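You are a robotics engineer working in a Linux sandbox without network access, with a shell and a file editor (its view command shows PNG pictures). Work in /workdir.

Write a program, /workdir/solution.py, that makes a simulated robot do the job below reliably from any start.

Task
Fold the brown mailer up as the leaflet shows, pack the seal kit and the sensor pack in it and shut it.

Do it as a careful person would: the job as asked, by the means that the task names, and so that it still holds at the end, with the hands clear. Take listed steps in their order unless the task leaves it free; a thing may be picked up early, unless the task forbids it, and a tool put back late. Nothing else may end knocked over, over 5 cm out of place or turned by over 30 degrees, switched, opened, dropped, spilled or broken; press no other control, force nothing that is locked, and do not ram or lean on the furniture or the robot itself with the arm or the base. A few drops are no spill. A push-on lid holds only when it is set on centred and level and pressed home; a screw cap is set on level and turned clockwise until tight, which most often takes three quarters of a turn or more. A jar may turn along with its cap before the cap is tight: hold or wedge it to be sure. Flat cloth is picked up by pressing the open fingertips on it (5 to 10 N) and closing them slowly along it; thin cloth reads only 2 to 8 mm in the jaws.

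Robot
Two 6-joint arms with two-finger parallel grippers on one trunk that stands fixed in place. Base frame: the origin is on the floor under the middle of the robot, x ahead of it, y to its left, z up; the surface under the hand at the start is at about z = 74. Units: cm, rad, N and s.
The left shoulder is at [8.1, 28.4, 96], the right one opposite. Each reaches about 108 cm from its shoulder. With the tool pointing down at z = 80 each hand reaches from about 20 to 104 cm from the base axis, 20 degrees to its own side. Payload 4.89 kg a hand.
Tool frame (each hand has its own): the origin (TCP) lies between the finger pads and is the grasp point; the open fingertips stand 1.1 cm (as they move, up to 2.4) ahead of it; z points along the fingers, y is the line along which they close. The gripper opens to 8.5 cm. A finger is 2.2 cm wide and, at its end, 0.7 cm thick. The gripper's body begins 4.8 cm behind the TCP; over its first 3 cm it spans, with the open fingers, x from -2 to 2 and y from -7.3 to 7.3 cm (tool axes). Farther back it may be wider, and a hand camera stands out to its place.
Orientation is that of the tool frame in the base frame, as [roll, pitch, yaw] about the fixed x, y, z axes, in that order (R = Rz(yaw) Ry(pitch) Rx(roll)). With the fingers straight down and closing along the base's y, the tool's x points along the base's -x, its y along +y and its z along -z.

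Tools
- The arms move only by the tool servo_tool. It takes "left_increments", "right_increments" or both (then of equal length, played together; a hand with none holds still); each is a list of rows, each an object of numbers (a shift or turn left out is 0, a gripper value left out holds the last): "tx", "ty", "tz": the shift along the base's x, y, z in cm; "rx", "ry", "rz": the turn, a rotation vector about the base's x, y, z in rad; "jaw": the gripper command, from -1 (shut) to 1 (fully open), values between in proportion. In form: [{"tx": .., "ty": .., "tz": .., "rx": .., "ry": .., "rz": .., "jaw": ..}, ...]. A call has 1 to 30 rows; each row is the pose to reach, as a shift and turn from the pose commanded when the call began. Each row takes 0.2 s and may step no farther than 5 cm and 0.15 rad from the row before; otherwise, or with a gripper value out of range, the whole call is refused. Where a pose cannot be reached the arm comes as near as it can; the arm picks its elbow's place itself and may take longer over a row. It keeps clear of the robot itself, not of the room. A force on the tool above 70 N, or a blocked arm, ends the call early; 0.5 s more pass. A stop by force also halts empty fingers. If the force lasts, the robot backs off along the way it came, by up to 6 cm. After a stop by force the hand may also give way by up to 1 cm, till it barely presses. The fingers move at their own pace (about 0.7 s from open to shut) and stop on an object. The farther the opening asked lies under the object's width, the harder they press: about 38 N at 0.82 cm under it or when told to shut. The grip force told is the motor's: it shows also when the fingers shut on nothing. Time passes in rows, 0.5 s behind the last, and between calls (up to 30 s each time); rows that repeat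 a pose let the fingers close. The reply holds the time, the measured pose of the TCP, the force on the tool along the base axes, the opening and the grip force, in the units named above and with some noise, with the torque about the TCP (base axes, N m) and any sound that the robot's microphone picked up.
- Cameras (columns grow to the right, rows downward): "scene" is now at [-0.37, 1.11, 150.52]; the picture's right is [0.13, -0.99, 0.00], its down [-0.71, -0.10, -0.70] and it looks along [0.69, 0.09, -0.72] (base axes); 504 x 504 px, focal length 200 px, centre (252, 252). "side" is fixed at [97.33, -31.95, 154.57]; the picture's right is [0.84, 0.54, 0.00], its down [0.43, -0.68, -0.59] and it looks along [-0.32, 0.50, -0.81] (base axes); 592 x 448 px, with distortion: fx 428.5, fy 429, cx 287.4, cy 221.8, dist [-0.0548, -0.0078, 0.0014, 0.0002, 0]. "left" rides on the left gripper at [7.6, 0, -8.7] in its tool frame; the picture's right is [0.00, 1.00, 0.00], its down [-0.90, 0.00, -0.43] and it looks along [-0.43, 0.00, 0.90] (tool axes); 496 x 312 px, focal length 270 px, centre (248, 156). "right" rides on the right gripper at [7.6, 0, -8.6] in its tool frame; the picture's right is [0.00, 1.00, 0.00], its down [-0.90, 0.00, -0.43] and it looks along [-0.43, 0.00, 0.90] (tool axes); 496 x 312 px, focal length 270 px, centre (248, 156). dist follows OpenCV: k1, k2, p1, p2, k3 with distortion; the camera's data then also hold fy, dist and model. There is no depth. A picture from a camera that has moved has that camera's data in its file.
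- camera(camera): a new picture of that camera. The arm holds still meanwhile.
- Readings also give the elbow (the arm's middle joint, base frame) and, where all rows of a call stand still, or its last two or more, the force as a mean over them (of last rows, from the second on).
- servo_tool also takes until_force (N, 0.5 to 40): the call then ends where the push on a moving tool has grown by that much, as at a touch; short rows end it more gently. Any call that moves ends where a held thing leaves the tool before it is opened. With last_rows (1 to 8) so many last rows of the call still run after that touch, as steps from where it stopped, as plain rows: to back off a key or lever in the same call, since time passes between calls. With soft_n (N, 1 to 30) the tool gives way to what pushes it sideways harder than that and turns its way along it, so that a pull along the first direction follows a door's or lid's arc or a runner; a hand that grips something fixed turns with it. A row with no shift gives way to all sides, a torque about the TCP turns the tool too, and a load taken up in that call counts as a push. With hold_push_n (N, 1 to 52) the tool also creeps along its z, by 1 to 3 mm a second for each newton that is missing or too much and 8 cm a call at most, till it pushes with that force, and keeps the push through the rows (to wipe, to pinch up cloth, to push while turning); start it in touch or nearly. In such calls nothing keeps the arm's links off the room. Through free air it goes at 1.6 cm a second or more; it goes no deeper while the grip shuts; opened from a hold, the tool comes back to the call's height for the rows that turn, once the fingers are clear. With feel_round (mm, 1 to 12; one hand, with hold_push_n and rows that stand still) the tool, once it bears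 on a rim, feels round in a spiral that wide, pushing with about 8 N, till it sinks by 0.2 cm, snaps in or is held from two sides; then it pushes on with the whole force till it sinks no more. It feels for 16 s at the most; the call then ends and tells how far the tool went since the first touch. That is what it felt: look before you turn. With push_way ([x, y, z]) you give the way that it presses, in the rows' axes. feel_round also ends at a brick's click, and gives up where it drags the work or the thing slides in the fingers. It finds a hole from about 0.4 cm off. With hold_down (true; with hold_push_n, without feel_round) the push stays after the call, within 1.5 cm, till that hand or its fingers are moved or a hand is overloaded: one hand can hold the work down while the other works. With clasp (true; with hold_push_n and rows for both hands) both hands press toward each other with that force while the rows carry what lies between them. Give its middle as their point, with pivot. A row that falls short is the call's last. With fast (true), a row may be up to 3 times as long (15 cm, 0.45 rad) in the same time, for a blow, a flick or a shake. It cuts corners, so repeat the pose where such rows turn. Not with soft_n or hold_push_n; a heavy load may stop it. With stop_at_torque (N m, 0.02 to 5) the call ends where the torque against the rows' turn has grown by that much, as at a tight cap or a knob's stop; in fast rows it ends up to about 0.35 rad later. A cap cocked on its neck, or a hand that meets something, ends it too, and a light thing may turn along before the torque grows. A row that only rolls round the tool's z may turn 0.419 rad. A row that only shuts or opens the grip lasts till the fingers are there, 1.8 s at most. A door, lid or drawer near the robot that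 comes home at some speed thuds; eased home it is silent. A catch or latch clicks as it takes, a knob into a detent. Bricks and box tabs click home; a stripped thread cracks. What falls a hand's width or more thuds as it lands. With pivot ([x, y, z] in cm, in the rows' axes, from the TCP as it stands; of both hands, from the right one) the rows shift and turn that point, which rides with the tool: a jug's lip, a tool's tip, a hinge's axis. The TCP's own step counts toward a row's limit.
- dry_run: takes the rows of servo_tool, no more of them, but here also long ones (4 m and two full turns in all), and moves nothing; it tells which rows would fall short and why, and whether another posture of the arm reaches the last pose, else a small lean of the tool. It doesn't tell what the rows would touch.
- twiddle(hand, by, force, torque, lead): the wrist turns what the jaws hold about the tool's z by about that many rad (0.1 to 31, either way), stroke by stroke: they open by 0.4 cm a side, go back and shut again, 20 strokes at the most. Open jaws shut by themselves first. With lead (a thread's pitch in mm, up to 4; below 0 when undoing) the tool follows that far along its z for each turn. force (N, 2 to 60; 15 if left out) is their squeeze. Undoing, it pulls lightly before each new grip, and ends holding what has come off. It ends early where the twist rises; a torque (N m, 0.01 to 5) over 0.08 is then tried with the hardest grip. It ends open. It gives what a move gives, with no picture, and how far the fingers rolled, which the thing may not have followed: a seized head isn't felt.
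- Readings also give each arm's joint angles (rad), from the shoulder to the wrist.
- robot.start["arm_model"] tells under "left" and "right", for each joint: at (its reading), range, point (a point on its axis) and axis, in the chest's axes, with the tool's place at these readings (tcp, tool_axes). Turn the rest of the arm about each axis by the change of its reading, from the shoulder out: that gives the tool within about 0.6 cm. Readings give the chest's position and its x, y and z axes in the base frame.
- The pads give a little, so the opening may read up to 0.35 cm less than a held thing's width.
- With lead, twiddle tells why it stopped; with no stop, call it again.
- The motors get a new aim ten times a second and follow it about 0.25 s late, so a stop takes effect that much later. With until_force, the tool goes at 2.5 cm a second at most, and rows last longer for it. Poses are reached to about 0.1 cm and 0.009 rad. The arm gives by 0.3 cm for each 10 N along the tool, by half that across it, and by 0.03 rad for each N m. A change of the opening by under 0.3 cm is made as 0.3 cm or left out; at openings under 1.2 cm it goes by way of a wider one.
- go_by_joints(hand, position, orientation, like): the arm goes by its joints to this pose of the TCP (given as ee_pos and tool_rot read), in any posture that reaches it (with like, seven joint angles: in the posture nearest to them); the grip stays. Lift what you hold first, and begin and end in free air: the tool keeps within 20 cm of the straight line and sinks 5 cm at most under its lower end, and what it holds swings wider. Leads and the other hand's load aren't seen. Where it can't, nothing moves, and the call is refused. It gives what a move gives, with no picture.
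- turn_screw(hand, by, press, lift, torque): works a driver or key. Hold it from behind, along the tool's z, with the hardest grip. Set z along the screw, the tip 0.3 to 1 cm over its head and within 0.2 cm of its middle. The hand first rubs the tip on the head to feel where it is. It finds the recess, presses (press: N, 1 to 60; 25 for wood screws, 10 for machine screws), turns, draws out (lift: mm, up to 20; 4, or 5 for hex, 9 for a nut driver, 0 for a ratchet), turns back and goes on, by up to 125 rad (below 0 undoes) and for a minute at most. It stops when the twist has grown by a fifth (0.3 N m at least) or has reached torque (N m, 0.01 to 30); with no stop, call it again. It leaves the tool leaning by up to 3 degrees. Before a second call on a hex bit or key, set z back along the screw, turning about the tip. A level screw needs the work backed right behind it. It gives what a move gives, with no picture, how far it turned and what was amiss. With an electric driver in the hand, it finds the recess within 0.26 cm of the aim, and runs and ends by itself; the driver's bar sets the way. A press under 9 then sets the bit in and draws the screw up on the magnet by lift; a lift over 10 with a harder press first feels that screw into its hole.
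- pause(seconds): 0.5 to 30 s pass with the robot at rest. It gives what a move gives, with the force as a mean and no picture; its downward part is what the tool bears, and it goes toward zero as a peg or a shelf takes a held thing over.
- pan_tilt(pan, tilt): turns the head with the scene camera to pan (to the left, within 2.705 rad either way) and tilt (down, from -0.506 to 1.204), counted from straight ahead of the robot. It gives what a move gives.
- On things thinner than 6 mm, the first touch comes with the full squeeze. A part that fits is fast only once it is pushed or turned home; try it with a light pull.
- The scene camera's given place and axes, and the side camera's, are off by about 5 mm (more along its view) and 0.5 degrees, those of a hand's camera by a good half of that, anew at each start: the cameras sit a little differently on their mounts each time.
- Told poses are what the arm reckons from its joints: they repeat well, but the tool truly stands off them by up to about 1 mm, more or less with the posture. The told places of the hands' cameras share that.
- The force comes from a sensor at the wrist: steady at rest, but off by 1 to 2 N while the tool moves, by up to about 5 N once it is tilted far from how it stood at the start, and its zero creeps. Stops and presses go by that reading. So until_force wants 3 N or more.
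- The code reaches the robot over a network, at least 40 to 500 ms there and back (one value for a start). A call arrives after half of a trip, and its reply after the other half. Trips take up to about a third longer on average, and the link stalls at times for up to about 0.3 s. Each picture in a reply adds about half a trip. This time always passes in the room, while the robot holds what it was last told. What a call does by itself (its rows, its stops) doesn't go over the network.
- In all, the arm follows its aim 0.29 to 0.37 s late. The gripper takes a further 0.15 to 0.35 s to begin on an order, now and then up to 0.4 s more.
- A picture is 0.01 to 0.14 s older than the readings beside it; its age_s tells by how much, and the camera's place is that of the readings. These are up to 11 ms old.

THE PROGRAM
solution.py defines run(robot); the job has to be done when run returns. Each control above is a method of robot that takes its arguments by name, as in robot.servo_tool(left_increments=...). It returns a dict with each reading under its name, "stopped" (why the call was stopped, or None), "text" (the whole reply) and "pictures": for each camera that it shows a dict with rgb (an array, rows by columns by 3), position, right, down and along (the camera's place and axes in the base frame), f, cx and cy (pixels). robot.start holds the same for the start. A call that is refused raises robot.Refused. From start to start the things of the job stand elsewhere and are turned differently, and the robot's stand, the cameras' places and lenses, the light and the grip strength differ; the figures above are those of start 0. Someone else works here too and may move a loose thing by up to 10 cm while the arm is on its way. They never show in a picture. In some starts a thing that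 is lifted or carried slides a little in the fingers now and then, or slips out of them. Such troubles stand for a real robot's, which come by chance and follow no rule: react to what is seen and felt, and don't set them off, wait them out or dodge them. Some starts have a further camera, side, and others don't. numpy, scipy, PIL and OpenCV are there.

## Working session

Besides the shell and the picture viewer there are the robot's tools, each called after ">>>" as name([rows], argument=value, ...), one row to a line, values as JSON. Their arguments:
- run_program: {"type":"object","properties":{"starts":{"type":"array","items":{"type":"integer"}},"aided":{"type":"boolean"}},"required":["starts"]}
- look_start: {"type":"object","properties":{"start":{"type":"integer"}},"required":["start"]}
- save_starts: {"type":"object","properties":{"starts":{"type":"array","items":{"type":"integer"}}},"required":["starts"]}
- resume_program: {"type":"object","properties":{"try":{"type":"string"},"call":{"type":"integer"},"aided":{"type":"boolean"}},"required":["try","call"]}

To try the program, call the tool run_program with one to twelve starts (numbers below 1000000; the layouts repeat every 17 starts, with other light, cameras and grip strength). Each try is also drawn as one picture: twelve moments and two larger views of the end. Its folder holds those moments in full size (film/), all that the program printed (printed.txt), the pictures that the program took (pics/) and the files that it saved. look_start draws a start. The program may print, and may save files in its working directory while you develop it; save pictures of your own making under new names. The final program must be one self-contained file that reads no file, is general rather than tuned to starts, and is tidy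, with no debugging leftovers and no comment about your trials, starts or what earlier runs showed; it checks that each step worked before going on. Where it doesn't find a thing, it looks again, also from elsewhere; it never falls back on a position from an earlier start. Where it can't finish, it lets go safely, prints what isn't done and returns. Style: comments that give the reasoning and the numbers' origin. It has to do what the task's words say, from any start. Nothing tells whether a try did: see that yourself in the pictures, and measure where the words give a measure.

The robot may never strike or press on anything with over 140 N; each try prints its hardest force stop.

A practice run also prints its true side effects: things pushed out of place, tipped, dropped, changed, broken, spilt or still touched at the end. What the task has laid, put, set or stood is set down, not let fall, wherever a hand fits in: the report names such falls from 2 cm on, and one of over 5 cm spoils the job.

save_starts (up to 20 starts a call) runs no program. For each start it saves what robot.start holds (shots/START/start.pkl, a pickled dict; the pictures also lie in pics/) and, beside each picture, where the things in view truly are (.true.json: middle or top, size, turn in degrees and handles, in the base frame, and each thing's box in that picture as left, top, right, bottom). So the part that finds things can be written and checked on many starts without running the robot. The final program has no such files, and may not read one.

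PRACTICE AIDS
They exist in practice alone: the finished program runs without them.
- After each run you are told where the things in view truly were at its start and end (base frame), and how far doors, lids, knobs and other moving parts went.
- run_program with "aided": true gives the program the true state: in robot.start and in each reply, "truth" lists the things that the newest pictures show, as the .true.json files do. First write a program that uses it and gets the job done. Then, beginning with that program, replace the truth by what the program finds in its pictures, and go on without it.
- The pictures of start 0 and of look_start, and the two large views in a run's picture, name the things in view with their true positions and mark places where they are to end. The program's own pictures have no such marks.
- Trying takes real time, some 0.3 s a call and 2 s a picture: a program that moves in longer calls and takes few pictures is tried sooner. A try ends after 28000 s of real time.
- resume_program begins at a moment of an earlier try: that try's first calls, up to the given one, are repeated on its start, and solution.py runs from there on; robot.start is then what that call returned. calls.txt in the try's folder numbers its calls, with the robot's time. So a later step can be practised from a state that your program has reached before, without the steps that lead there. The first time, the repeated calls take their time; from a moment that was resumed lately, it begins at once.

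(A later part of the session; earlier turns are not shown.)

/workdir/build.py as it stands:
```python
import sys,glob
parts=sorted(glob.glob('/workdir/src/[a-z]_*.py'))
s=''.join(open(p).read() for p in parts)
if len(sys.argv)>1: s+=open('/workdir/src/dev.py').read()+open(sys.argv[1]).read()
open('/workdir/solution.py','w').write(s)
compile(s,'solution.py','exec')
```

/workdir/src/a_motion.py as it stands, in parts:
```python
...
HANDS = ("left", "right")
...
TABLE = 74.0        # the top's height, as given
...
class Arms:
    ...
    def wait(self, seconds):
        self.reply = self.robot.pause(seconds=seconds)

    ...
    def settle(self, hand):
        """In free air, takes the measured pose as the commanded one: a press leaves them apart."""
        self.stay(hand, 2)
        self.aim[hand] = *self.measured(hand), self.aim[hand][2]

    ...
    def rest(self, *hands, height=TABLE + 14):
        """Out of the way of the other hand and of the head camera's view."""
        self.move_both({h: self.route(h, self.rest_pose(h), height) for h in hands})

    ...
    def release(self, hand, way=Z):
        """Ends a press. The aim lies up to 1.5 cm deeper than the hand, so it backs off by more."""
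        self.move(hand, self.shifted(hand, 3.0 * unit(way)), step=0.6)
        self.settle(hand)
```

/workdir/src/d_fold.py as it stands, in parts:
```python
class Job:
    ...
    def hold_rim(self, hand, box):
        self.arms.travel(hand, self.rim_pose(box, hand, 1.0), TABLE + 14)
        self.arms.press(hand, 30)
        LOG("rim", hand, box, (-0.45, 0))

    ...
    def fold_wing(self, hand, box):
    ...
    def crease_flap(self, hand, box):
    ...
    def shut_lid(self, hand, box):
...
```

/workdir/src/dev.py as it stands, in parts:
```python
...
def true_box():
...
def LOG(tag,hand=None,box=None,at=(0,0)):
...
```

```bash
cd /workdir && cat src/d_fold.py
```

```text
class Job:
    def __init__(self, robot):
        self.arms = Arms(robot)

    def slide(self, hand, box, goal, at):
        """Drags the mailer to `goal` under two fingertips that press on it about the point `at`."""
        arms = self.arms
        turn = wrap(goal.yaw - box.yaw)
        # Spend the wrist's range evenly on both sides of its middle.
        R = box.R.T @ tool(-heading(-turn / 2))
        arms.travel(hand, box.pose(at + 1.5 * Z, R, 8.3))
        arms.press(hand, 10, keep=False)
        p0, R0, gap = arms.aim[hand]
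        shift = goal.world(at) - box.world(at)
        # Two fingertips cannot twist the card on the spot: its friction on the top acts at twice
        # their radius. While it slides, that friction hardly resists a slow turn, so it is
        # turned while it goes round small circles.
        radius, loops = 2.5, int(np.ceil(abs(turn) / 22)) if abs(turn) > 1 else 0
        path = [(p0 + shift, R0, gap)]
        for f in np.arange(1, 12 * loops + 1) / max(12 * loops, 1):
            path.append((p0 + shift + radius * (heading(360 * loops * f) - X), rot(Z, turn * f) @ R0, gap))
        arms.move(hand, *path, step=1.5, hold_push_n=10, push_way=[0, 0, -1])
        LOG("dragged", hand, goal)
        arms.move(hand, arms.shifted(hand, 3 * Z), step=1)

    def hold(self, hand, box, p, R, gap, force=40):
        """Pins the card down at p."""
        low = abs(R[2, 0]) * PAD_HALF + abs(R[2, 1]) * (gap / 2 + PAD_THICK)
        self.arms.travel(hand, box.pose(p + (low + 1.2) * Z, R, gap))
        self.arms.press(hand, force)

    def get_under(self, hand, box, edge, out, length, gap, push):
        """Gets both fingertips under the free edge of a flat panel."""
        arms = self.arms
        along = np.cross(Z, out)
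        span = gap + 2 * PAD_THICK
        first, second = (-PAD_HALF, -span / 2), (-PAD_HALF, span / 2)
        lift = 1.0
        roll = np.degrees(np.arcsin((lift - 0.2) / span))
        skew = np.degrees(np.arctan(0.35 / span))

        def pose(at, ahead, z, lean, yaw, roll):
            R = rot(Z, yaw) @ rot(along, lean) @ rot(out, roll) @ tool(out)
            return box.pose(edge - at[1] * along - ahead * out + z * Z, R, gap, at)

        def ahead(at):
            return float((edge - box.local(arms.tip(hand, at))) @ out)

        inward = box.R @ -out
        arms.travel(hand, pose(first, -0.8, 0.6, 0, skew, 0))
        arms.touch(hand, -1.2 * Z)
        z = box.local(arms.tip(hand, first))[2]
        LOG("table", hand, box, first)
        arms.move(hand, *[pose(first, -0.6, z, 0, skew, 0)] * 3)
        free, a = arms.force(hand), 0.0
        for _ in range(8):
            arms.move(hand, *[pose(first, a, z, 0, skew, 0)] * 4, step=0.15)
            missing = push - (free - arms.force(hand)) @ inward
            LOG(f"push {a:.2f} {missing:.1f}", hand, box, first)
            if missing < 1.5:
                break
            a += min(missing / 25, 0.2)
        arms.move(hand, pose(first, a + 0.1, z + lift, 0, skew, roll), step=0.12, turn=0.04)
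        LOG("lift", hand, box, first)
        a += 0.1
        arms.move(hand, pose(first, a, z + lift, 0, 0, roll), pose(second, a, z + 0.1, 0, -skew, roll), turn=0.03)
        LOG("second", hand, box, second)
        low = lambda lean: z + 0.15 + 2 * PAD_HALF * np.sin(np.radians(lean))
        arms.move(hand, pose(second, a + 0.3, low(15), 15, -skew, roll / 2), pose(second, a + 0.7, low(30), 30, -skew / 2, 0),
                  pose(second, a + 1.1, low(42), 42, 0, 0), turn=0.06)
        LOG("ramp", hand, box, second)

    def raise_front(self, box):
        arms, hand = self.arms, "right"
        self.hold("left", box, vec(0, 1.0, CARD), tool(Y, Y, 30), 6.0)
        LOG("hold", "left", box)
        self.get_under(hand, box, vec(0, -HALF_Y - WALL, 0), -Y, WALL, 4.3, 10)
        arc = lambda deg: self.on_arc(box, vec(0, -HALF_Y, CARD / 2), -Y, deg, 4.4, np.interp(deg, [50, 140], [42, 25]), 4.3)
        arms.move(hand, *[arc(d) for d in range(25, 131, 7)], step=0.6)
        LOG("130", hand, box)
        for d in (137, 143, 149):
            arms.move(hand, arc(d), step=0.2)
            LOG(d, hand, box)
        arms.wait(20)
        arms.move(hand, *[arc(d) for d in range(140, 59, -10)], step=0.8)
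        LOG("back", hand, box)
        arms.rest(*HANDS)

    @staticmethod
    def on_arc(box, hinge, out, deg, radius, lean, gap):
        """The fingers' leading corner on the outer face of a panel that stands at `deg`."""
        a = np.radians(deg)
        up, normal = np.cos(a) * out + np.sin(a) * Z, np.sin(a) * out - np.cos(a) * Z
        return box.pose(hinge + radius * up + CARD / 2 * normal, tool(out, out, lean), gap, (-PAD_HALF, 0))

    def raise_back(self, box):
        arms, hand = self.arms, "left"
        self.hold("right", box, vec(-14.9, -1.0, CARD), tool(-X, -X, 35), 5.0, 40)
        LOG("hold", "right", box)
        reach = WALL + LID + FLAP
        self.get_under(hand, box, vec(0, HALF_Y + reach, 0), Y, reach, 4.3, 6)

        def arc(deg, radius):
            return self.on_arc(box, vec(0, HALF_Y, CARD / 2), Y, deg, radius, np.interp(deg, [60, 130], [47, 15]), 4.3)
        arms.move(hand, *[arc(d, reach - 1.8) for d in range(10, 126, 5)], step=1.8)
        LOG("125", hand, box)
        arms.wait(5)
        arms.move(hand, *[arc(d, reach - 1.8) for d in range(115, 39, -5)], step=2.0)
        LOG("off", hand, box)
        arms.move(hand, arc(25, 12), arc(38, 4.6), step=1.5)
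        LOG("in", hand, box)
        for lo, hi in ((45, 85), (90, 130)):
            arms.move(hand, *[arc(d, 4.3) for d in np.arange(lo, hi + 1, 5)], step=1.0)
            LOG(hi, hand, box)
        for d in (137, 143, 149):
            arms.move(hand, arc(d, 4.3), step=0.2)
            LOG(d, hand, box)
        arms.wait(20)
        arms.move(hand, *[arc(d, 4.3) for d in range(140, 74, -10)], step=0.8)
        arms.move(hand, arms.shifted(hand, box.R @ (8 * Y)))
        LOG("back", hand, box)
        arms.rest(*HANDS, height=TABLE + 20)

    @staticmethod
    def front_grip(box, hand, gap, back=0.0):
        """The pose in which a hand holds the front wall beside its notch, leaning to its own side."""
        out = SIDES[hand] * X
        R = tool(out, out, 28)
        return box.pose(3.0 * out + vec(0, -HALF_Y, 2.9) - back * R[:, 2], R, gap)

    def take_front(self, hand, box):
        arms = self.arms
        arms.travel(hand, self.front_grip(box, hand, 3.0, 6.0), TABLE + 26)
        arms.move(hand, self.front_grip(box, hand, 3.0), step=1.0)
        arms.move(hand, *[self.front_grip(box, hand, 0.0)] * 6)
        LOG(f"took {arms.gap(hand):.2f}", hand, box)

    def leave_front(self, hand, box):
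        arms = self.arms
        arms.stay(hand, 5, gap=3.0)
        arms.move(hand, self.front_grip(box, hand, 3.0, 7.0), step=1.5)
        arms.rest(hand)

    def hold_inside(self, hand, box):
        out = SIDES[hand] * X
        R = tool(out, out, 21)
        p, R, gap = box.pose(3.0 * out + vec(0, -1.0, 1.7), R)
        self.arms.travel(hand, (p - 7 * R[:, 2] - box.R @ (0.2 * Y), R, gap), TABLE + 12)
        self.arms.move(hand, (p, R, gap), step=1.0)
        self.arms.press(hand, 35)
        LOG("inside", hand, box)

    def leave_inside(self, hand, box):
        p, R, gap = self.arms.aim[hand]
        self.arms.move(hand, (p - 8 * R[:, 2] - box.R @ (0.3 * Y), R, gap), step=1.0)
        self.arms.rest(hand)

    def carry(self, hand, box, goal):
        """Slides the box, held by its front wall, to `goal`."""
        turn = wrap(goal.yaw - box.yaw)
        steps = np.linspace(0, 1, int(abs(turn) // 6) + 2)
        frames = [Frame(*(box.origin + f * (goal.origin - box.origin))[:2], box.yaw + f * turn) for f in steps]
        poses = [self.front_grip(frame, hand, 0.0) for frame in frames]
        self.arms.move(hand, *[(p + 0.2 * Z, R, gap) for p, R, gap in poses], poses[-1], step=1.5)

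    @staticmethod
    def ear_pose(box, s, e, deg, off=0.0):
        """The shut fingers against the outer face of an ear (side s; e = -1 front, 1 back) at `deg`."""
        a = np.radians(deg)
        along, normal = np.cos(a) * s * X - np.sin(a) * e * Y, np.sin(a) * s * X + np.cos(a) * e * Y
        lean = np.interp(deg, [60, 100, 150], [55 if e > 0 else 25, 20, 12])
        R = rot(Z, s * e * np.interp(deg, [90, 150], [0, 20])) @ tool(-Y, s * X, lean)
        if e > 0:
            R = rot(X, np.interp(deg, [30, 80, 150], [0, 14, 18])) @ R
        tip = vec(s * EAR_X, e * HALF_Y, 2.4) + 3.15 * along
        return box.pose(tip + (bulk(R, -normal, 2.7) + CARD / 2 + off) * normal, R)

    def fold_ear(self, hand, box, e):
        arms, s = self.arms, SIDES[hand]
        p, R, gap = self.ear_pose(box, s, e, -15, 0.6)
        arms.travel(hand, (p - 6 * R[:, 2], R, gap), TABLE + 12)
        arms.move(hand, (p, R, gap), step=1.5)
        for lo, hi in ((-10, 60), (70, 130), (135, 160)):
            arms.move(hand, *[self.ear_pose(box, s, e, d) for d in np.linspace(lo, hi, 8)], step=0.8)
            LOG(f"ear {hi}", hand, box)
        arms.wait(15)
        arms.move(hand, *[self.ear_pose(box, s, e, d, 0.3) for d in range(145, 64, -10)], step=0.8)
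        p, R, gap = arms.aim[hand]
        arms.move(hand, (p + box.R @ vec(s * 4, -e * 0.5, 5), R, gap), step=1.5)
        LOG("ear off", hand, box)

    def square_up(self, hand, box):
        """Bending the ears has opened the front and back walls a little: sets them upright again."""
        arms, out = self.arms, SIDES[hand] * X
        R = tool(-Y, out, 25)
        arms.travel(hand, box.pose(6 * out + vec(0, -HALF_Y - 3.0, 4.4), R), TABLE + 12)
        arms.move(hand, box.pose(6 * out + vec(0, -HALF_Y - 1.3 + 0.15, 4.4), R), step=0.4)
        arms.wait(3)
        LOG("front in", hand, box)
        arms.move(hand, box.pose(6 * out + vec(0, -HALF_Y - 3.0, 4.4), R), step=0.6)
        R = tool(-Y, out, 60)
        arms.travel(hand, box.pose(16 * out + vec(0, HALF_Y + 5.0, 11.5), R), TABLE + 13)
        arms.move(hand, box.pose(9.5 * out + vec(0, HALF_Y + 5.0, 11.5), R), step=1.5)
        arms.move(hand, box.pose(9.5 * out + vec(0, HALF_Y + 1.3 - 1.0, 11.5), R), step=0.6)
        arms.wait(3)
        LOG("back in", hand, box)
        arms.move(hand, box.pose(9.5 * out + vec(0, HALF_Y + 3.5, 11.5), R), step=0.6)
        arms.move(hand, box.pose(17 * out + vec(0, HALF_Y + 3.5, 11.5), R), step=1.5)
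        LOG("square", hand, box)

    def raise_side(self, hand, box):
        arms, out = self.arms, SIDES[hand] * X
        reach = OUTER + RIM + INNER
        self.get_under(hand, box, (HALF_X + reach + 0.3) * out, out, reach, 4.3, 5)
        arc = lambda deg: self.on_arc(box, HALF_X * out + CARD / 2 * Z, out, deg, reach - 1.8, 42, 4.3)
        for lo, hi in ((14, 50), (55, 80), (85, 100)):
            arms.move(hand, *[arc(d) for d in np.arange(lo, hi + 1, 5)], step=0.8)
            LOG(f"side {hi}", hand, box)
        arms.wait(5)
        arms.move(hand, *[arc(d) for d in range(90, 34, -8)], step=1.2)
        arms.move(hand, arms.shifted(hand, box.R @ (4 * out)))
        LOG("side off", hand, box)

    def roll_side(self, hand, box):
        arms, s = self.arms, SIDES[hand]

        def pose(x, z, gap, lean):
            """The inner finger's inner face at x, its tip at height z."""
            R = tool(-Y, s * X, lean)
            return box.pose(vec(s * x, -0.5, z), R, gap, (0, -np.sign(R[0, 1]) * s * gap / 2))
        arms.move(hand, pose(20, 6.5, 5.5, 20))
        arms.move(hand, pose(16, 7.0, 5.5, 20), pose(10.5, 8.2, 5.5, 15), step=0.8)
        LOG("upright", hand, box)
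        arms.move(hand, *[pose(8.9 + 3.2 * np.cos(a), 5.7 + 3.0 * np.sin(a), 5.5, 10) for a in np.radians(range(90, 181, 15))], step=0.6)
        LOG("level", hand, box)
        arms.move(hand, pose(5.6, 4.9, 5.0, 8), step=0.3)
        arms.wait(8)
        LOG("creased", hand, box)
        arms.move(hand, pose(5.2, 3.2, 4.0, 0), step=0.3)
        LOG("down", hand, box)
        for g, z in ((3.3, 2.5), (2.7, 2.2), (2.1, 2.2), (1.7, 2.3), (1.3, 2.3)):
            arms.move(hand, *[pose(9.1 - g, z, g, 0)] * 2, step=0.2)
            LOG(f"close {arms.gap(hand):.2f} {arms.reply[hand + '_gripper_force']}", hand, box)
        arms.move(hand, *[box.pose(vec(s * 8.44, -0.5, 2.2), tool(-Y), 0.0)] * 6)
        LOG(f"shut {arms.gap(hand):.2f} {arms.reply[hand + '_gripper_force']}", hand, box)
        arms.stay(hand, 5, gap=3.0)
        LOG("open", hand, box)
        arms.move(hand, arms.shifted(hand, 6 * Z), step=1.0)
        LOG("up", hand, box)
        arms.move(hand, *[box.pose(vec(s * 8.44, -0.5, 7.0), tool(-Y))] * 4)
        arms.press(hand, 15, keep=False)
        LOG("rim", hand, box)
        arms.move(hand, arms.shifted(hand, 3 * Z), step=1.0)
        LOG("up", hand, box)

    @staticmethod
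    def rim_pose(box, hand, up=0.0):
        out = SIDES[hand] * X
        return box.pose((HALF_X + CARD / 2) * out + vec(0, -0.8, TOP + up), tool(out, out, 27), 4.0, (-0.45, 0))

    def hold_rim(self, hand, box):
        self.arms.travel(hand, self.rim_pose(box, hand, 1.0), TABLE + 14)
        self.arms.press(hand, 30)
        LOG("rim", hand, box, (-0.45, 0))

    @staticmethod
    def wing_pose(box, s, deg, off=0.0):
        a = np.radians(deg)
        along, normal = np.cos(a) * s * X - np.sin(a) * Y, np.sin(a) * s * X + np.cos(a) * Y
        R = tool(-Y, s * X, np.interp(deg, [45, 90, 155], [55, 42, 18]))
        R = rot(X, np.interp(deg, [60, 155], [0, 26])) @ rot(Z, s * np.interp(deg, [90, 155], [0, 10])) @ R
        tip = vec(s * WING_X, HALF_Y, 9.2) + 3.2 * along
        return box.pose(tip + (bulk(R, -normal, 2.7) + CARD / 2 + off) * normal, R)

    def fold_wing(self, hand, box):
        arms, s = self.arms, SIDES[hand]
        p, R, gap = self.wing_pose(box, s, -10, 0.6)
        arms.travel(hand, (p - 6 * R[:, 2], R, gap), TABLE + 16)
        arms.move(hand, (p, R, gap), step=1.5)
        for lo, hi in ((-5, 60), (70, 130), (135, 165)):
            arms.move(hand, *[self.wing_pose(box, s, d) for d in np.linspace(lo, hi, 8)], step=0.8)
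            LOG(f"wing {hi}", hand, box)
        arms.wait(15)
        arms.move(hand, *[self.wing_pose(box, s, d, 0.3) for d in range(150, 69, -10)], step=0.8)
        arms.move(hand, arms.shifted(hand, box.R @ vec(s * 4, 0, 2)), step=1.5)
        LOG("wing off", hand, box)

    @staticmethod
    def lid_line(lid, flap):
        """The flap's crease, and the ways along the lid and along the flap, at these angles."""
        up, on = rot(X, lid) @ Z, rot(X, lid + flap) @ Z
        return vec(0, HALF_Y, WALL + CARD / 2) + LID * up, up, on

    def flap_grip(self, box, hand, lid, flap, gap, back=0.0):
        crease, _, on = self.lid_line(lid, flap)
        out = SIDES[hand] * X
        return box.pose(crease + 1.0 * out + (1.6 + back) * on, rot(X, lid + flap) @ tool(out), gap)

    def crease_flap(self, hand, box):
        arms = self.arms
        arms.travel(hand, self.flap_grip(box, hand, 0, 0, 7.0, 5.0), TABLE + 27)
        arms.move(hand, self.flap_grip(box, hand, 0, 0, 7.0), step=1.0)
        arms.stay(hand, 6, gap=0.0)
        LOG(f"flap held {arms.gap(hand):.2f}", hand, box)
        for lo, hi in ((0, 50), (55, 100)):
            arms.move(hand, *[self.flap_grip(box, hand, -0.18 * d, d, 0.0) for d in range(lo, hi + 1, 5)])
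            LOG(f"flap {hi}", hand, box)
        arms.wait(2)
        arms.move(hand, *[self.flap_grip(box, hand, -0.18 * d, d, 0.0) for d in range(95, 49, -5)])
        arms.stay(hand, 5, gap=4.0)
        arms.move(hand, self.flap_grip(box, hand, -9, 50, 4.0, 6.0), step=1.5)
        LOG("flap off", hand, box)

    def tuck_pose(self, box, hand, lid, flap, off=0.0):
        """One fingertip on the flap's outer face and, once it is bent enough, the other on the lid."""
        crease, up, on = self.lid_line(lid, flap)
        gap, out = 4.0, SIDES[hand] * X
        tip = crease + 3.2 * on + (CARD / 2 + off) * np.cross(on, X)
        depth = CARD / 2 - (tip - crease) @ np.cross(up, X)
        lean = max(lid - np.degrees(np.arccos(min(depth / gap, 1.0))), -5.0)
        R = rot(X, lean) @ tool(out)
        return box.pose(tip, R, gap, (0, -np.sign(R[1, 1]) * gap / 2))

    def shut_lid(self, hand, box):
        arms = self.arms
        arms.travel(hand, self.tuck_pose(box, hand, -8, 42, 1.5), TABLE + 27)
        path = [(-8, 45), (8, 70), (22, 95), (34, 111), (50, 113), (60, 113), (67, 111)]
        for (l0, f0), (l1, f1) in zip(path, path[1:]):
            arms.move(hand, *[self.tuck_pose(box, hand, l0 + k * (l1 - l0), f0 + k * (f1 - f0)) for k in np.linspace(0, 1, 6)], step=0.6)
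            LOG(f"tuck {l1} {f1}", hand, box)
        p, R, gap = arms.aim[hand]
        back = np.sign((box.R.T @ R)[1, 1])
        tip = box.local(p + R @ vec(0, back * gap / 2, tip_ahead(gap)))
        R = box.R.T @ R
        arms.move(hand, *[box.pose(tip, R, g, (0, back * g / 2)) for g in (5, 6, 7, 8, 8)])
        LOG("opened", hand, box)
        for lid in (75, 83, 88, 91):
            crease, up, _ = self.lid_line(lid, 90)
            arms.move(hand, box.pose(crease - 3.5 * up + CARD / 2 * np.cross(up, X), R, 8, (0, back * 4)), step=0.3)
            LOG(f"lid {lid}", hand, box)
        arms.wait(20)
        LOG("held", hand, box)
        arms.move(hand, arms.shifted(hand, 5 * Z), step=0.5)
        LOG("lid off", hand, box)
```

```bash
cd /workdir && cat > t.py <<'EOF'
def trial(job):
    a=job.arms
    a.settle('left'); a.settle('right')
    box=true_box(); LOG('start')
    job.hold_rim('right',box)
    job.fold_wing('left',box); a.rest('left',height=TABLE+16)
    a.release('right'); LOG('wing L done')
    box=true_box()
    job.hold_rim('left',box)
    job.fold_wing('right',box); LOG('wing R done')
    a.rest('right',height=TABLE+16); LOG('rest')
    job.crease_flap('right',box)
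    LOG('flap done')
    job.shut_lid('right',box)
    a.release('left'); a.rest(*HANDS,height=TABLE+16)
    a.wait(10); LOG('end')
EOF
python3 build.py t.py
```

```text
(no output)
```

>>> resume_program(try="023_start3", call=203, aided=true)

```text
start 3: the program ran to its end; ended at 877 s after 57 calls; force stops 0; side effects: none; picture: runs/024_start3/film.png
truly, at the start (base frame, cm): brown mailer middle [62.1, -1.8, 74.1], turned -99.0 degrees; seal kit middle [66.8, 29.9, 74.8], turned -10.0 degrees; brown mailer inside top [62.5, -1.9, 74.3], turned -99.0 degrees; sensor pack middle [63.5, -27.0, 74.8], turned -110.0 degrees; brown mailer right inner wall middle [59.4, -19.3, 74.1], turned to 0.0 degrees (shut 90.0, open 0.0); brown mailer right wall top middle [59.9, -16.3, 74.1], turned to 0.0 degrees (shut 90.0, open 0.0); brown mailer right front ear middle [52.7, -11.3, 74.1], turned to -0.0 degrees (shut 90.0, open 0.0); brown mailer right outer wall middle [60.3, -13.3, 74.1], turned to -0.0 degrees (shut 90.0, open 0.0); brown mailer left inner wall middle [64.8, 15.7, 74.1], turned to 0.0 degrees (shut 90.0, open 0.0); brown mailer left wall top middle [64.3, 12.7, 74.1], turned to 0.0 degrees (shut 90.0, open 0.0); brown mailer right back ear middle [68.2, -13.7, 74.1], turned to 0.0 degrees (shut 90.0, open 0.0); brown mailer left front ear middle [56.0, 10.0, 74.1], turned to -0.0 degrees (shut 90.0, open 0.0); brown mailer left outer wall middle [63.8, 9.7, 74.1], turned to -0.0 degrees (shut 90.0, open 0.0); brown mailer front wall middle [54.2, -0.6, 74.1], turned to 0.0 degrees (shut 90.0, open 0.0); brown mailer right lid wing middle [76.4, -13.8, 74.1], turned to 0.0 degrees (shut 90.0, open 0.0); brown mailer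 left back ear middle [71.5, 7.6, 74.1], turned to 0.0 degrees (shut 90.0, open 0.0)
truly, at the end (base frame, cm): brown mailer middle [55.9, -0.2, 74.1], turned -88.0 degrees; seal kit middle [66.8, 29.9, 74.8], turned -10.0 degrees; brown mailer inside top [56.3, -0.2, 74.3], turned -88.0 degrees; sensor pack middle [65.7, -29.5, 74.8], turned -140.0 degrees; brown mailer right wall top middle [56.2, -8.7, 79.7], turned to 84.8 degrees (shut 90.0, open 0.0); brown mailer left wall top middle [55.5, 8.3, 79.7], turned to 88.2 degrees (shut 90.0, open 0.0); brown mailer right outer wall middle [56.2, -9.0, 76.9], turned to 89.5 degrees (shut 90.0, open 0.0); brown mailer right front ear middle [53.2, -8.8, 76.8], turned to 89.4 degrees (shut 90.0, open 0.0); brown mailer left outer wall middle [55.5, 8.7, 76.9], turned to 89.5 degrees (shut 90.0, open 0.0); brown mailer left front ear middle [52.6, 8.2, 76.8], turned to 89.4 degrees (shut 90.0, open 0.0); brown mailer right lid wing middle [56.2, -7.7, 77.6], turned to 94.7 degrees (shut 90.0, open 0.0); brown mailer right inner wall middle [56.2, -8.3, 77.0], turned to 94.4 degrees (shut 90.0, open 0.0); brown mailer left lid wing middle [55.6, 7.3, 77.6], turned to 94.7 degrees (shut 90.0, open 0.0); brown mailer left inner wall middle [55.6, 8.0, 77.0], turned to 91.1 degrees (shut 90.0, open 0.0); brown mailer left back ear middle [58.5, 8.4, 76.7], turned to 89.5 degrees (shut 90.0, open 0.0); brown mailer right back ear middle [59.2, -8.6, 76.7], turned to 89.5 degrees (shut 90.0, open 0.0)
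truly, parts that move: brown mailer right inner wall turns from 90 (shut) to 0 (open) degrees: 0 at the start, 0 to 110.7 on the way, 94.4 at the end; brown mailer right wall top turns from 90 (shut) to 0 (open) degrees: 0 at the start, 0 to 98.8 on the way, 84.8 at the end; brown mailer right front ear turns from 90 (shut) to 0 (open) degrees: -0 at the start, -0 to 90.6 on the way, 89.4 at the end; brown mailer right outer wall turns from 90 (shut) to 0 (open) degrees: -0 at the start, -0 to 90.5 on the way, 89.5 at the end; brown mailer left inner wall turns from 90 (shut) to 0 (open) degrees: 0 at the start, 0 to 110.3 on the way, 91.1 at the end; brown mailer left wall top turns from 90 (shut) to 0 (open) degrees: 0 at the start, -0.5 to 99.5 on the way, 88.2 at the end; brown mailer right back ear turns from 90 (shut) to 0 (open) degrees: 0 at the start, 0 to 90.5 on the way, 89.5 at the end; brown mailer left front ear turns from 90 (shut) to 0 (open) degrees: -0 at the start, -8.3 to 162.3 on the way, 89.4 at the end
0 r[ 1.14  6.68 15.78] F[ 2.6 -2.5  8.9] M[0.2 0.2] -1 F90 B87 Lid-8 T93 lG95 rG95 lfe89 lbe89 lO89 lW88 lI91 rfe89? rbe89? rO90? rW85 rI94?
38 flap off r[ 1.04  1.82 21.43] F[-1.4 -0.6  2.1] M[0.2 0.2] -1 F90 B89 T44 lG95 rG95 lfe89 lbe89 lO90 lW88 lI91 rfe89? rbe89? rO90? rW85 rI94?
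38 flap done M[55.9, -0.2, 74.2] -88.0 F90 B89 T44 lG95 rG95 lfe89 lbe89 lO90 lW88 lI91 rfe89? rbe89? rO90? rW85 rI94?
40 tuck 8 70 r[ 0.03  2.71 16.36] F[-2.1 -0.1  1.1] M[0.2 0.2] -1 F90 B91 Lid11 T63 lG95 rG95 lfe89 lbe90 lO90 lW88 lI91 rfe89? rbe89? rO90? rW85 rI94?
41 tuck 22 95 r[ 0.01  0.39 13.73] F[-0.6 -2.4  3.9] M[0.2 0.2] -1 F90 B91 Lid25 T85 lG95 rG95 lfe89 lbe90 lO90 lW88 lI91 rfe89? rbe89? rO90? rW85 rI94?
42 tuck 34 111 r[ 0.   -0.53 11.56] F[-1.7 -4.2  4.8] M[0.2 0.2] -1 F90 B91 Lid36 T104 lG95 rG95 lfe89 lbe90 lO90 lW88 lI91 rfe89? rbe89? rO90? rW85 rI94?
43 tuck 50 113 r[-0.01 -1.87  9.67] F[-1.3 -3.8  3.3] M[0.2 0.2] -1 F90 B91 Lid51 T105 lG95 rG95 lfe89 lbe90 lO90 lW88 lI91 rfe89? rbe89? rO90? rW85 rI94?
44 tuck 60 113 r[ 0.   -2.43  8.43] F[-1.3 -3.7  3.4] M[0.2 0.2] -1 F90 B91 Lid61 T105 lG95 rG95 lfe89 lbe90 lO90 lW88 lI91 rfe89? rbe89? rO90? rW85 rI94?
45 tuck 67 111 r[ 0.04 -2.8   7.46] F[ 0.1 -4.2  3.1] M[0.2 0.2] -1 F90 B91? Lid67 T104 lG95 rG95 lfe89 lbe90 lO90 lW88 lI91 rfe89 rbe89? rO90? rW85 rI94?
46 opened r[-0.03 -4.43  6.41] F[-1.8 -1.   1.7] M[0.2 0.2] -1 F90 B91? Lid67 T103 lG95 rG95 lfe89 lbe90 lO90 lW88 lI91 rfe89 rbe89? rO90? rW85 rI94?
47 lid 75 r[-0.03 -4.67  5.67] F[-0.8 -1.   4.5] M[0.2 0.2] -1 F89 B91? Lid72 T102 lG95 rG95 lfe89 lbe90 lO90 lW88 lI91 rfe89 rbe89? rO90? rW85 rI94?
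48 lid 83 r[-0.05 -4.9   4.7 ] F[-1.4  1.   3.9] M[0.2 0.2] -1 F89 B91? Lid80 T98 lG95 rG95 lfe89 lbe90 lO90 lW88 lI91 rfe89 rbe89? rO90? rW85 rI94?
49 lid 88 r[-0.06 -4.99  4.05] F[-1.5  0.1  3.6] M[0.2 0.2] -1 F89 B91? Lid86 T94 lG95 rG95 lfe89 lbe90 lO90 lW88 lI91 rfe89 rbe89? rO90? rW85? rI94
50 lid 91 r[-0.05 -4.95  3.76] F[-1.  -2.4  3. ] M[0.2 0.2] -1 F89 B91? Lid89 T91 lG95 rG95 lfe89 lbe90 lO90 lW88 lI91 rfe89 rbe89? rO90? rW85? rI94
51 held r[-0.05 -4.93  3.71] F[-0.8 -1.9  2.2] M[0.2 0.2] -1 F89 B91? Lid89 T90 lG95 rG95 lfe89 lbe90 lO90 lW88 lI91 rfe89 rbe89? rO90? rW85? rI94
52 lid off r[ 0.02 -4.93  8.72] F[-1.1 -1.3  0.4] M[0.2 0.2] -1 F89 B91? Lid89 T90 lG95 rG95 lfe89 lbe90 lO90 lW88 lI91 rfe89 rbe89? rO90? rW85 rI94?
53 ht; 57 end M[55.9, -0.2, 74.1] -88.0 F89? B91? Lid89? T90? lG95 rG95 lfe89 lbe90 lO90 lW88 lI91 rfe89 rbe90 rO90 rW85 rI94
```

View /workdir/runs/024_start3/film.png

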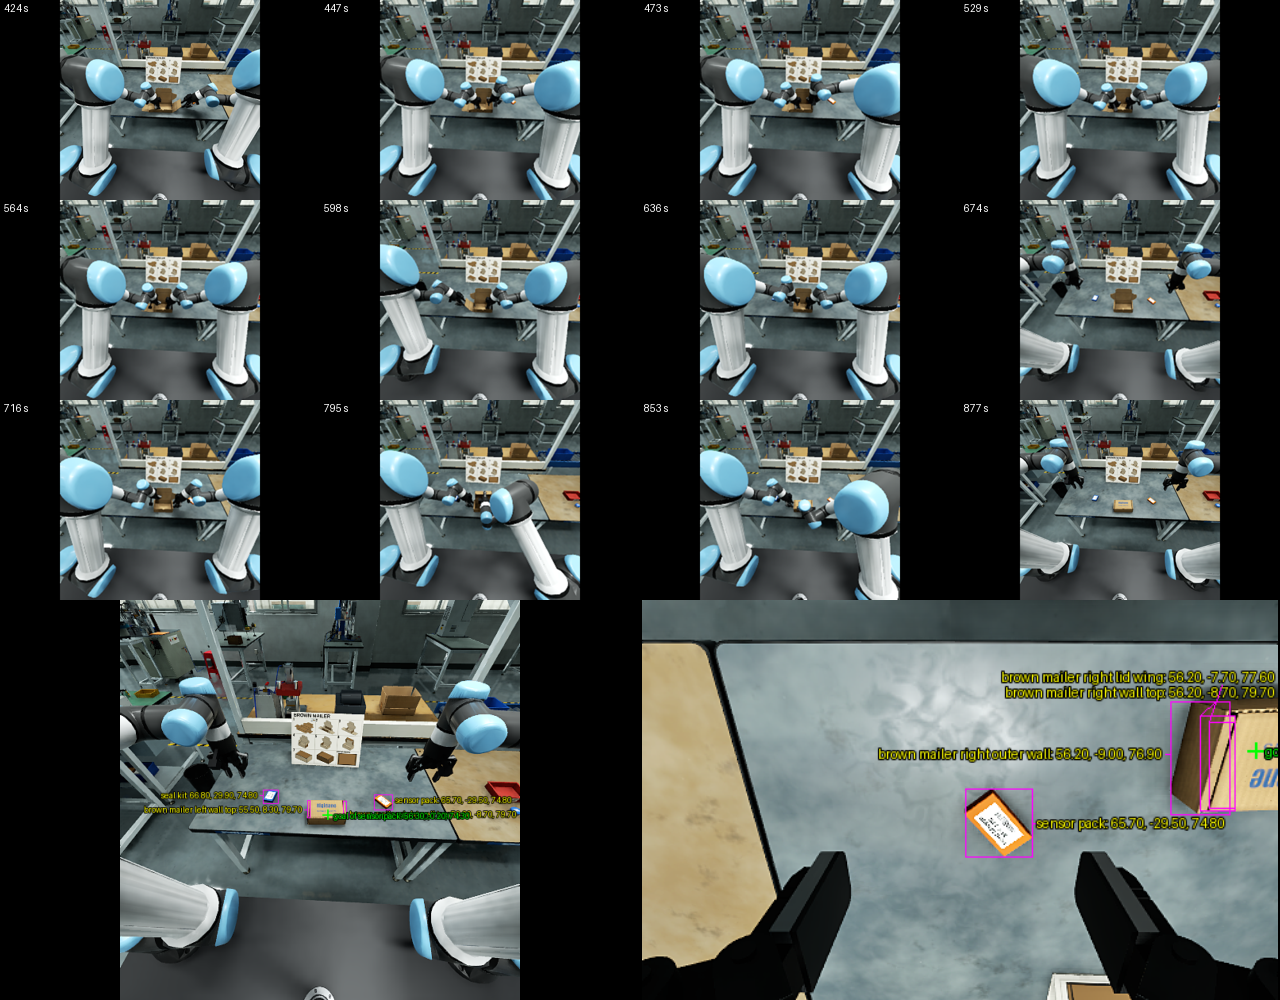

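```bash
cd /workdir && head -c 5000 runs/024_start3/printed.txt; ls runs/024_start3 runs/024_start3/film
```

```text
2 start M[55.6, -0.2, 74.1] -89.0 lfe89 lO90 lW88 lI92 rfe89 rbe89 rO90 rW85 rI94
5 rim r[ 8.91 -0.78  5.76] F[-0.6 -4.8 30.6] M[0.  0.1] 0 F89 B89 lfe89? lO90? lW88 lI92 rfe89 rbe89 rO90 rW85 rI94
8 wing 60 l[-10.37   3.04   9.27] F[-0.4  2.2  0.1] M[-0.1 -0.3] 3 tilt1 F89? B89? lG48 rG-5 lfe90 lbe90 lO90 lW88 lI92 rfe90 rbe90 rO90 rW85 rI94
9 wing 130 l[-6.77  1.78  9.27] F[-0.3 -0.8  0.1] M[-0.1 -0.3] 3 tilt2 F89? B89? lG130 rG-2 lfe90? lbe90 lO90 lW88 lI92 rfe90 rbe90 rO90 rW85 rI94
10 wing 165 l[-4.9   3.25  9.24] F[ 0.4 -1.3  0.2] M[-0.1 -0.2] 3 tilt2 F89? B89? Lid-2 lG165 rG-2 lfe90? lbe89 lO90 lW88 lI92 rfe90 rbe90 rO90 rW85 rI94
13 wing off l[-14.01   2.67  11.21] F[ 2.1  1.1 -0.5] M[-0.1  0.1] 2 F89 B89? Lid-2? lG95 rG-2 lfe89? lbe89 lO90 lW88 lI92 rfe89 rbe89 rO90 rW85 rI94
15 ht; 17 wing L done M[55.7, 0.0, 74.1] -87.0 F90 B89 Lid-2 lG95 rG-2 lfe89? lbe89? lO90? lW88 lI92? rfe89 rbe89 rO90 rW85 rI94
20 rim l[-8.89 -0.77  5.77] F[ 1.6 -2.  29.7] M[0. 0.] 0 F90? B89? Lid-2? lG95 rG-2 lfe89 lbe89 lO90 lW88 lI92 rfe89 rbe89 rO90 rW85 rI94
23 wing 60 r[10.36  3.02  9.31] F[ 0.6 -0.3  2.1] M[ 0.1 -0.1] -2 tilt1 F90? B89? Lid-2? lG95 rG45 lfe90 lbe90 lO90 lW88 lI92 rfe89 rbe90 rO90 rW85 rI94
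24 wing 130 r[6.79 1.88 9.31] F[ 1.3 -1.4  1.5] M[ 0.1 -0.1] -1 tilt2 F90? B89? lG95 rG124 lfe90 lbe90 lO90 lW88 lI92 rfe89? rbe90 rO90 rW85 rI94
25 wing 165 r[4.93 3.23 9.25] F[ 0.4 -2.4  1.6] M[ 0.1 -0.1] -1 tilt2 F90? B89? Lid-2 lG95 rG161 lfe90 lbe90 lO90 lW88 lI92 rfe89? rbe89 rO90 rW85 rI94
28 wing off r[13.98  2.63 11.23] F[-1.3 -1.6  1.2] M[0.1 0.1] -1 F90 B89? Lid-2 lG95 rG95 lfe90 lbe90 lO90 lW88 lI92 rfe89? rbe89 rO90 rW85 rI94?
28 wing R done M[55.8, -0.1, 74.2] -88.0 F90 B89? Lid-2 lG95 rG95 lfe90 lbe90 lO90 lW88 lI92 rfe89? rbe89 rO90 rW85 rI94?
29 rest M[55.8, -0.1, 74.2] -88.0 F90 B89 Lid-2 lG95 rG95 lfe90 lbe89 lO90 lW88 lI92 rfe89? rbe89? rO90? rW85 rI94?
32 flap held 0.32 r[ 1.05  5.21 16.57] F[-2.3 -0.6 -0.1] M[0.1 0.1] -1 F90 B90 lG95 rG95 lfe90 lbe90 lO90 lW88 lI92 rfe89? rbe89? rO90? rW85 rI94?
33 flap 50 r[ 0.94  5.6  16.56] F[-4.6 -3.3  1.1] M[0.2 0.2] -1 tilt1 F90 B89 Lid-2 T43 lG95 rG95 lfe89 lbe89 lO90 lW88 lI91 rfe89? rbe89? rO90? rW85 rI94?
34 flap 100 r[ 1.14  6.68 15.78] F[ 2.6 -2.5  8.9] M[0.2 0.2] -1 F90 B87 Lid-8 T93 lG95 rG95 lfe89 lbe89 lO89 lW88 lI91 rfe89? rbe89? rO90? rW85 rI94?
38 flap off r[ 1.04  1.82 21.43] F[-1.4 -0.6  2.1] M[0.2 0.2] -1 F90 B89 T44 lG95 rG95 lfe89 lbe89 lO90 lW88 lI91 rfe89? rbe89? rO90? rW85 rI94?
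38 flap done M[55.9, -0.2, 74.2] -88.0 F90 B89 T44 lG95 rG95 lfe89 lbe89 lO90 lW88 lI91 rfe89? rbe89? rO90? rW85 rI94?
40 tuck 8 70 r[ 0.03  2.71 16.36] F[-2.1 -0.1  1.1] M[0.2 0.2] -1 F90 B91 Lid11 T63 lG95 rG95 lfe89 lbe90 lO90 lW88 lI91 rfe89? rbe89? rO90? rW85 rI94?
41 tuck 22 95 r[ 0.01  0.39 13.73] F[-0.6 -2.4  3.9] M[0.2 0.2] -1 F90 B91 Lid25 T85 lG95 rG95 lfe89 lbe90 lO90 lW88 lI91 rfe89? rbe89? rO90? rW85 rI94?
42 tuck 34 111 r[ 0.   -0.53 11.56] F[-1.7 -4.2  4.8] M[0.2 0.2] -1 F90 B91 Lid36 T104 lG95 rG95 lfe89 lbe90 lO90 lW88 lI91 rfe89? rbe89? rO90? rW85 rI94?
43 tuck 50 113 r[-0.01 -1.87  9.67] F[-1.3 -3.8  3.3] M[0.2 0.2] -1 F90 B91 Lid51 T105 lG95 rG95 lfe89 lbe90 lO90 lW88 lI91 rfe89? rbe89? rO90? rW85 rI94?
44 tuck 60 113 r[ 0.   -2.43  8.43] F[-1.3 -3.7  3.4] M[0.2 0.2] -1 F90 B91 Lid61 T105 lG95 rG95 lfe89 lbe90 lO90 lW88 lI91 rfe89? rbe89? rO90? rW85 rI94?
45 tuck 67 111 r[ 0.04 -2.8   7.46] F[ 0.1 -4.2  3.1] M[0.2 0.2] -1 F90 B91? Lid67 T104 lG95 rG95 lfe89 lbe90 lO90 lW88 lI91 rfe89 rbe89? rO90? rW85 rI94?
46 opened r[-0.03 -4.43  6.41] F[-1.8 -1.   1.7] M[0.2 0.2] -1 F90 B91? Lid67 T103 lG95 rG95 lfe89 lbe90 lO90 lW88 lI91 rfe89 rbe89? rO90? rW85 rI94?
47 lid 75 r[-0.03 -4.67  5.67] F[-0.8 -1.   4.5] M[0.2 0.2] -1 F89 B91? Lid72 T102 lG95 rG95 lfe89 lbe90 lO90 lW88 lI91 rfe89 rbe89? rO90? rW85 rI94?
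48 lid 83 r[-0.05 -4.9   4.7 ] F[-1.4  1.   3.9] M[0.2 0.2] -1 F89 B91? Lid80 T98 lG95 rG95 lfe89 lbe90 lO90 lW88 lI91 rfe89 rbe89? rO90? rW85 rI94?
49 lid 88 r[-0.06 -4.99  4.05] F[-1.5  0.1  3.6] M[0.2 0.2] -1 F89 B91? Lid86 T94 lG95 rG95 lfe89 lbe90 lO90 lW88 lI91 rfe89 rbe89? rO90? rW85? rI94
50 lid 91 r[-0.05 -4.95  3.76] F[-1.  -2.4  3. ] M[0.2 0.2] -1 F89 B91? Lid89 T91 lG95 rG95 lfe89 lbe90 lO90 lW88 lI91 rfe89 rbe89? rO90? rW85? rI94
51 held r[-0.05 -4.93  3.71] F[-0.8 -1.9  2.2] M[0.2 0.2] -1 F89 B91? Lid89 T90 lG95 rG95 lfe89 lbe90 lO90 lW88 lI91 rfe89 rbe89? rO90? rW85? rI94
52 lid off r[ 0.02 -4.93  8.72] F[-1.1 -1.3  0.4] M[0.2 0.2] -1 F89 B91? Lid89 T90 lG95 rG95 lfe89 lbe90 lO90 lW88 lI91 rfe89 rbe89? rO90? rW85 rI94?
53 ht; 57 end M[55.9, -0.2, 74.1] -88.0 F89? B91? Lid89? T90? lG95 rG95 lfe89 lbe90 lO90 lW88 lI91 rfe89 rbe90 rO90 rW85 rI94
runs/024_start3:
calls.txt
film
film.png
joints.pkl
printed.txt
solution.py

runs/024_start3/film:
00_424s.png
01_447s.png
02_473s.png
03_529s.png
04_564s.png
05_598s.png
06_636s.png
07_674s.png
08_716s.png
09_795s.png
10_853s.png
11_877s.png
```

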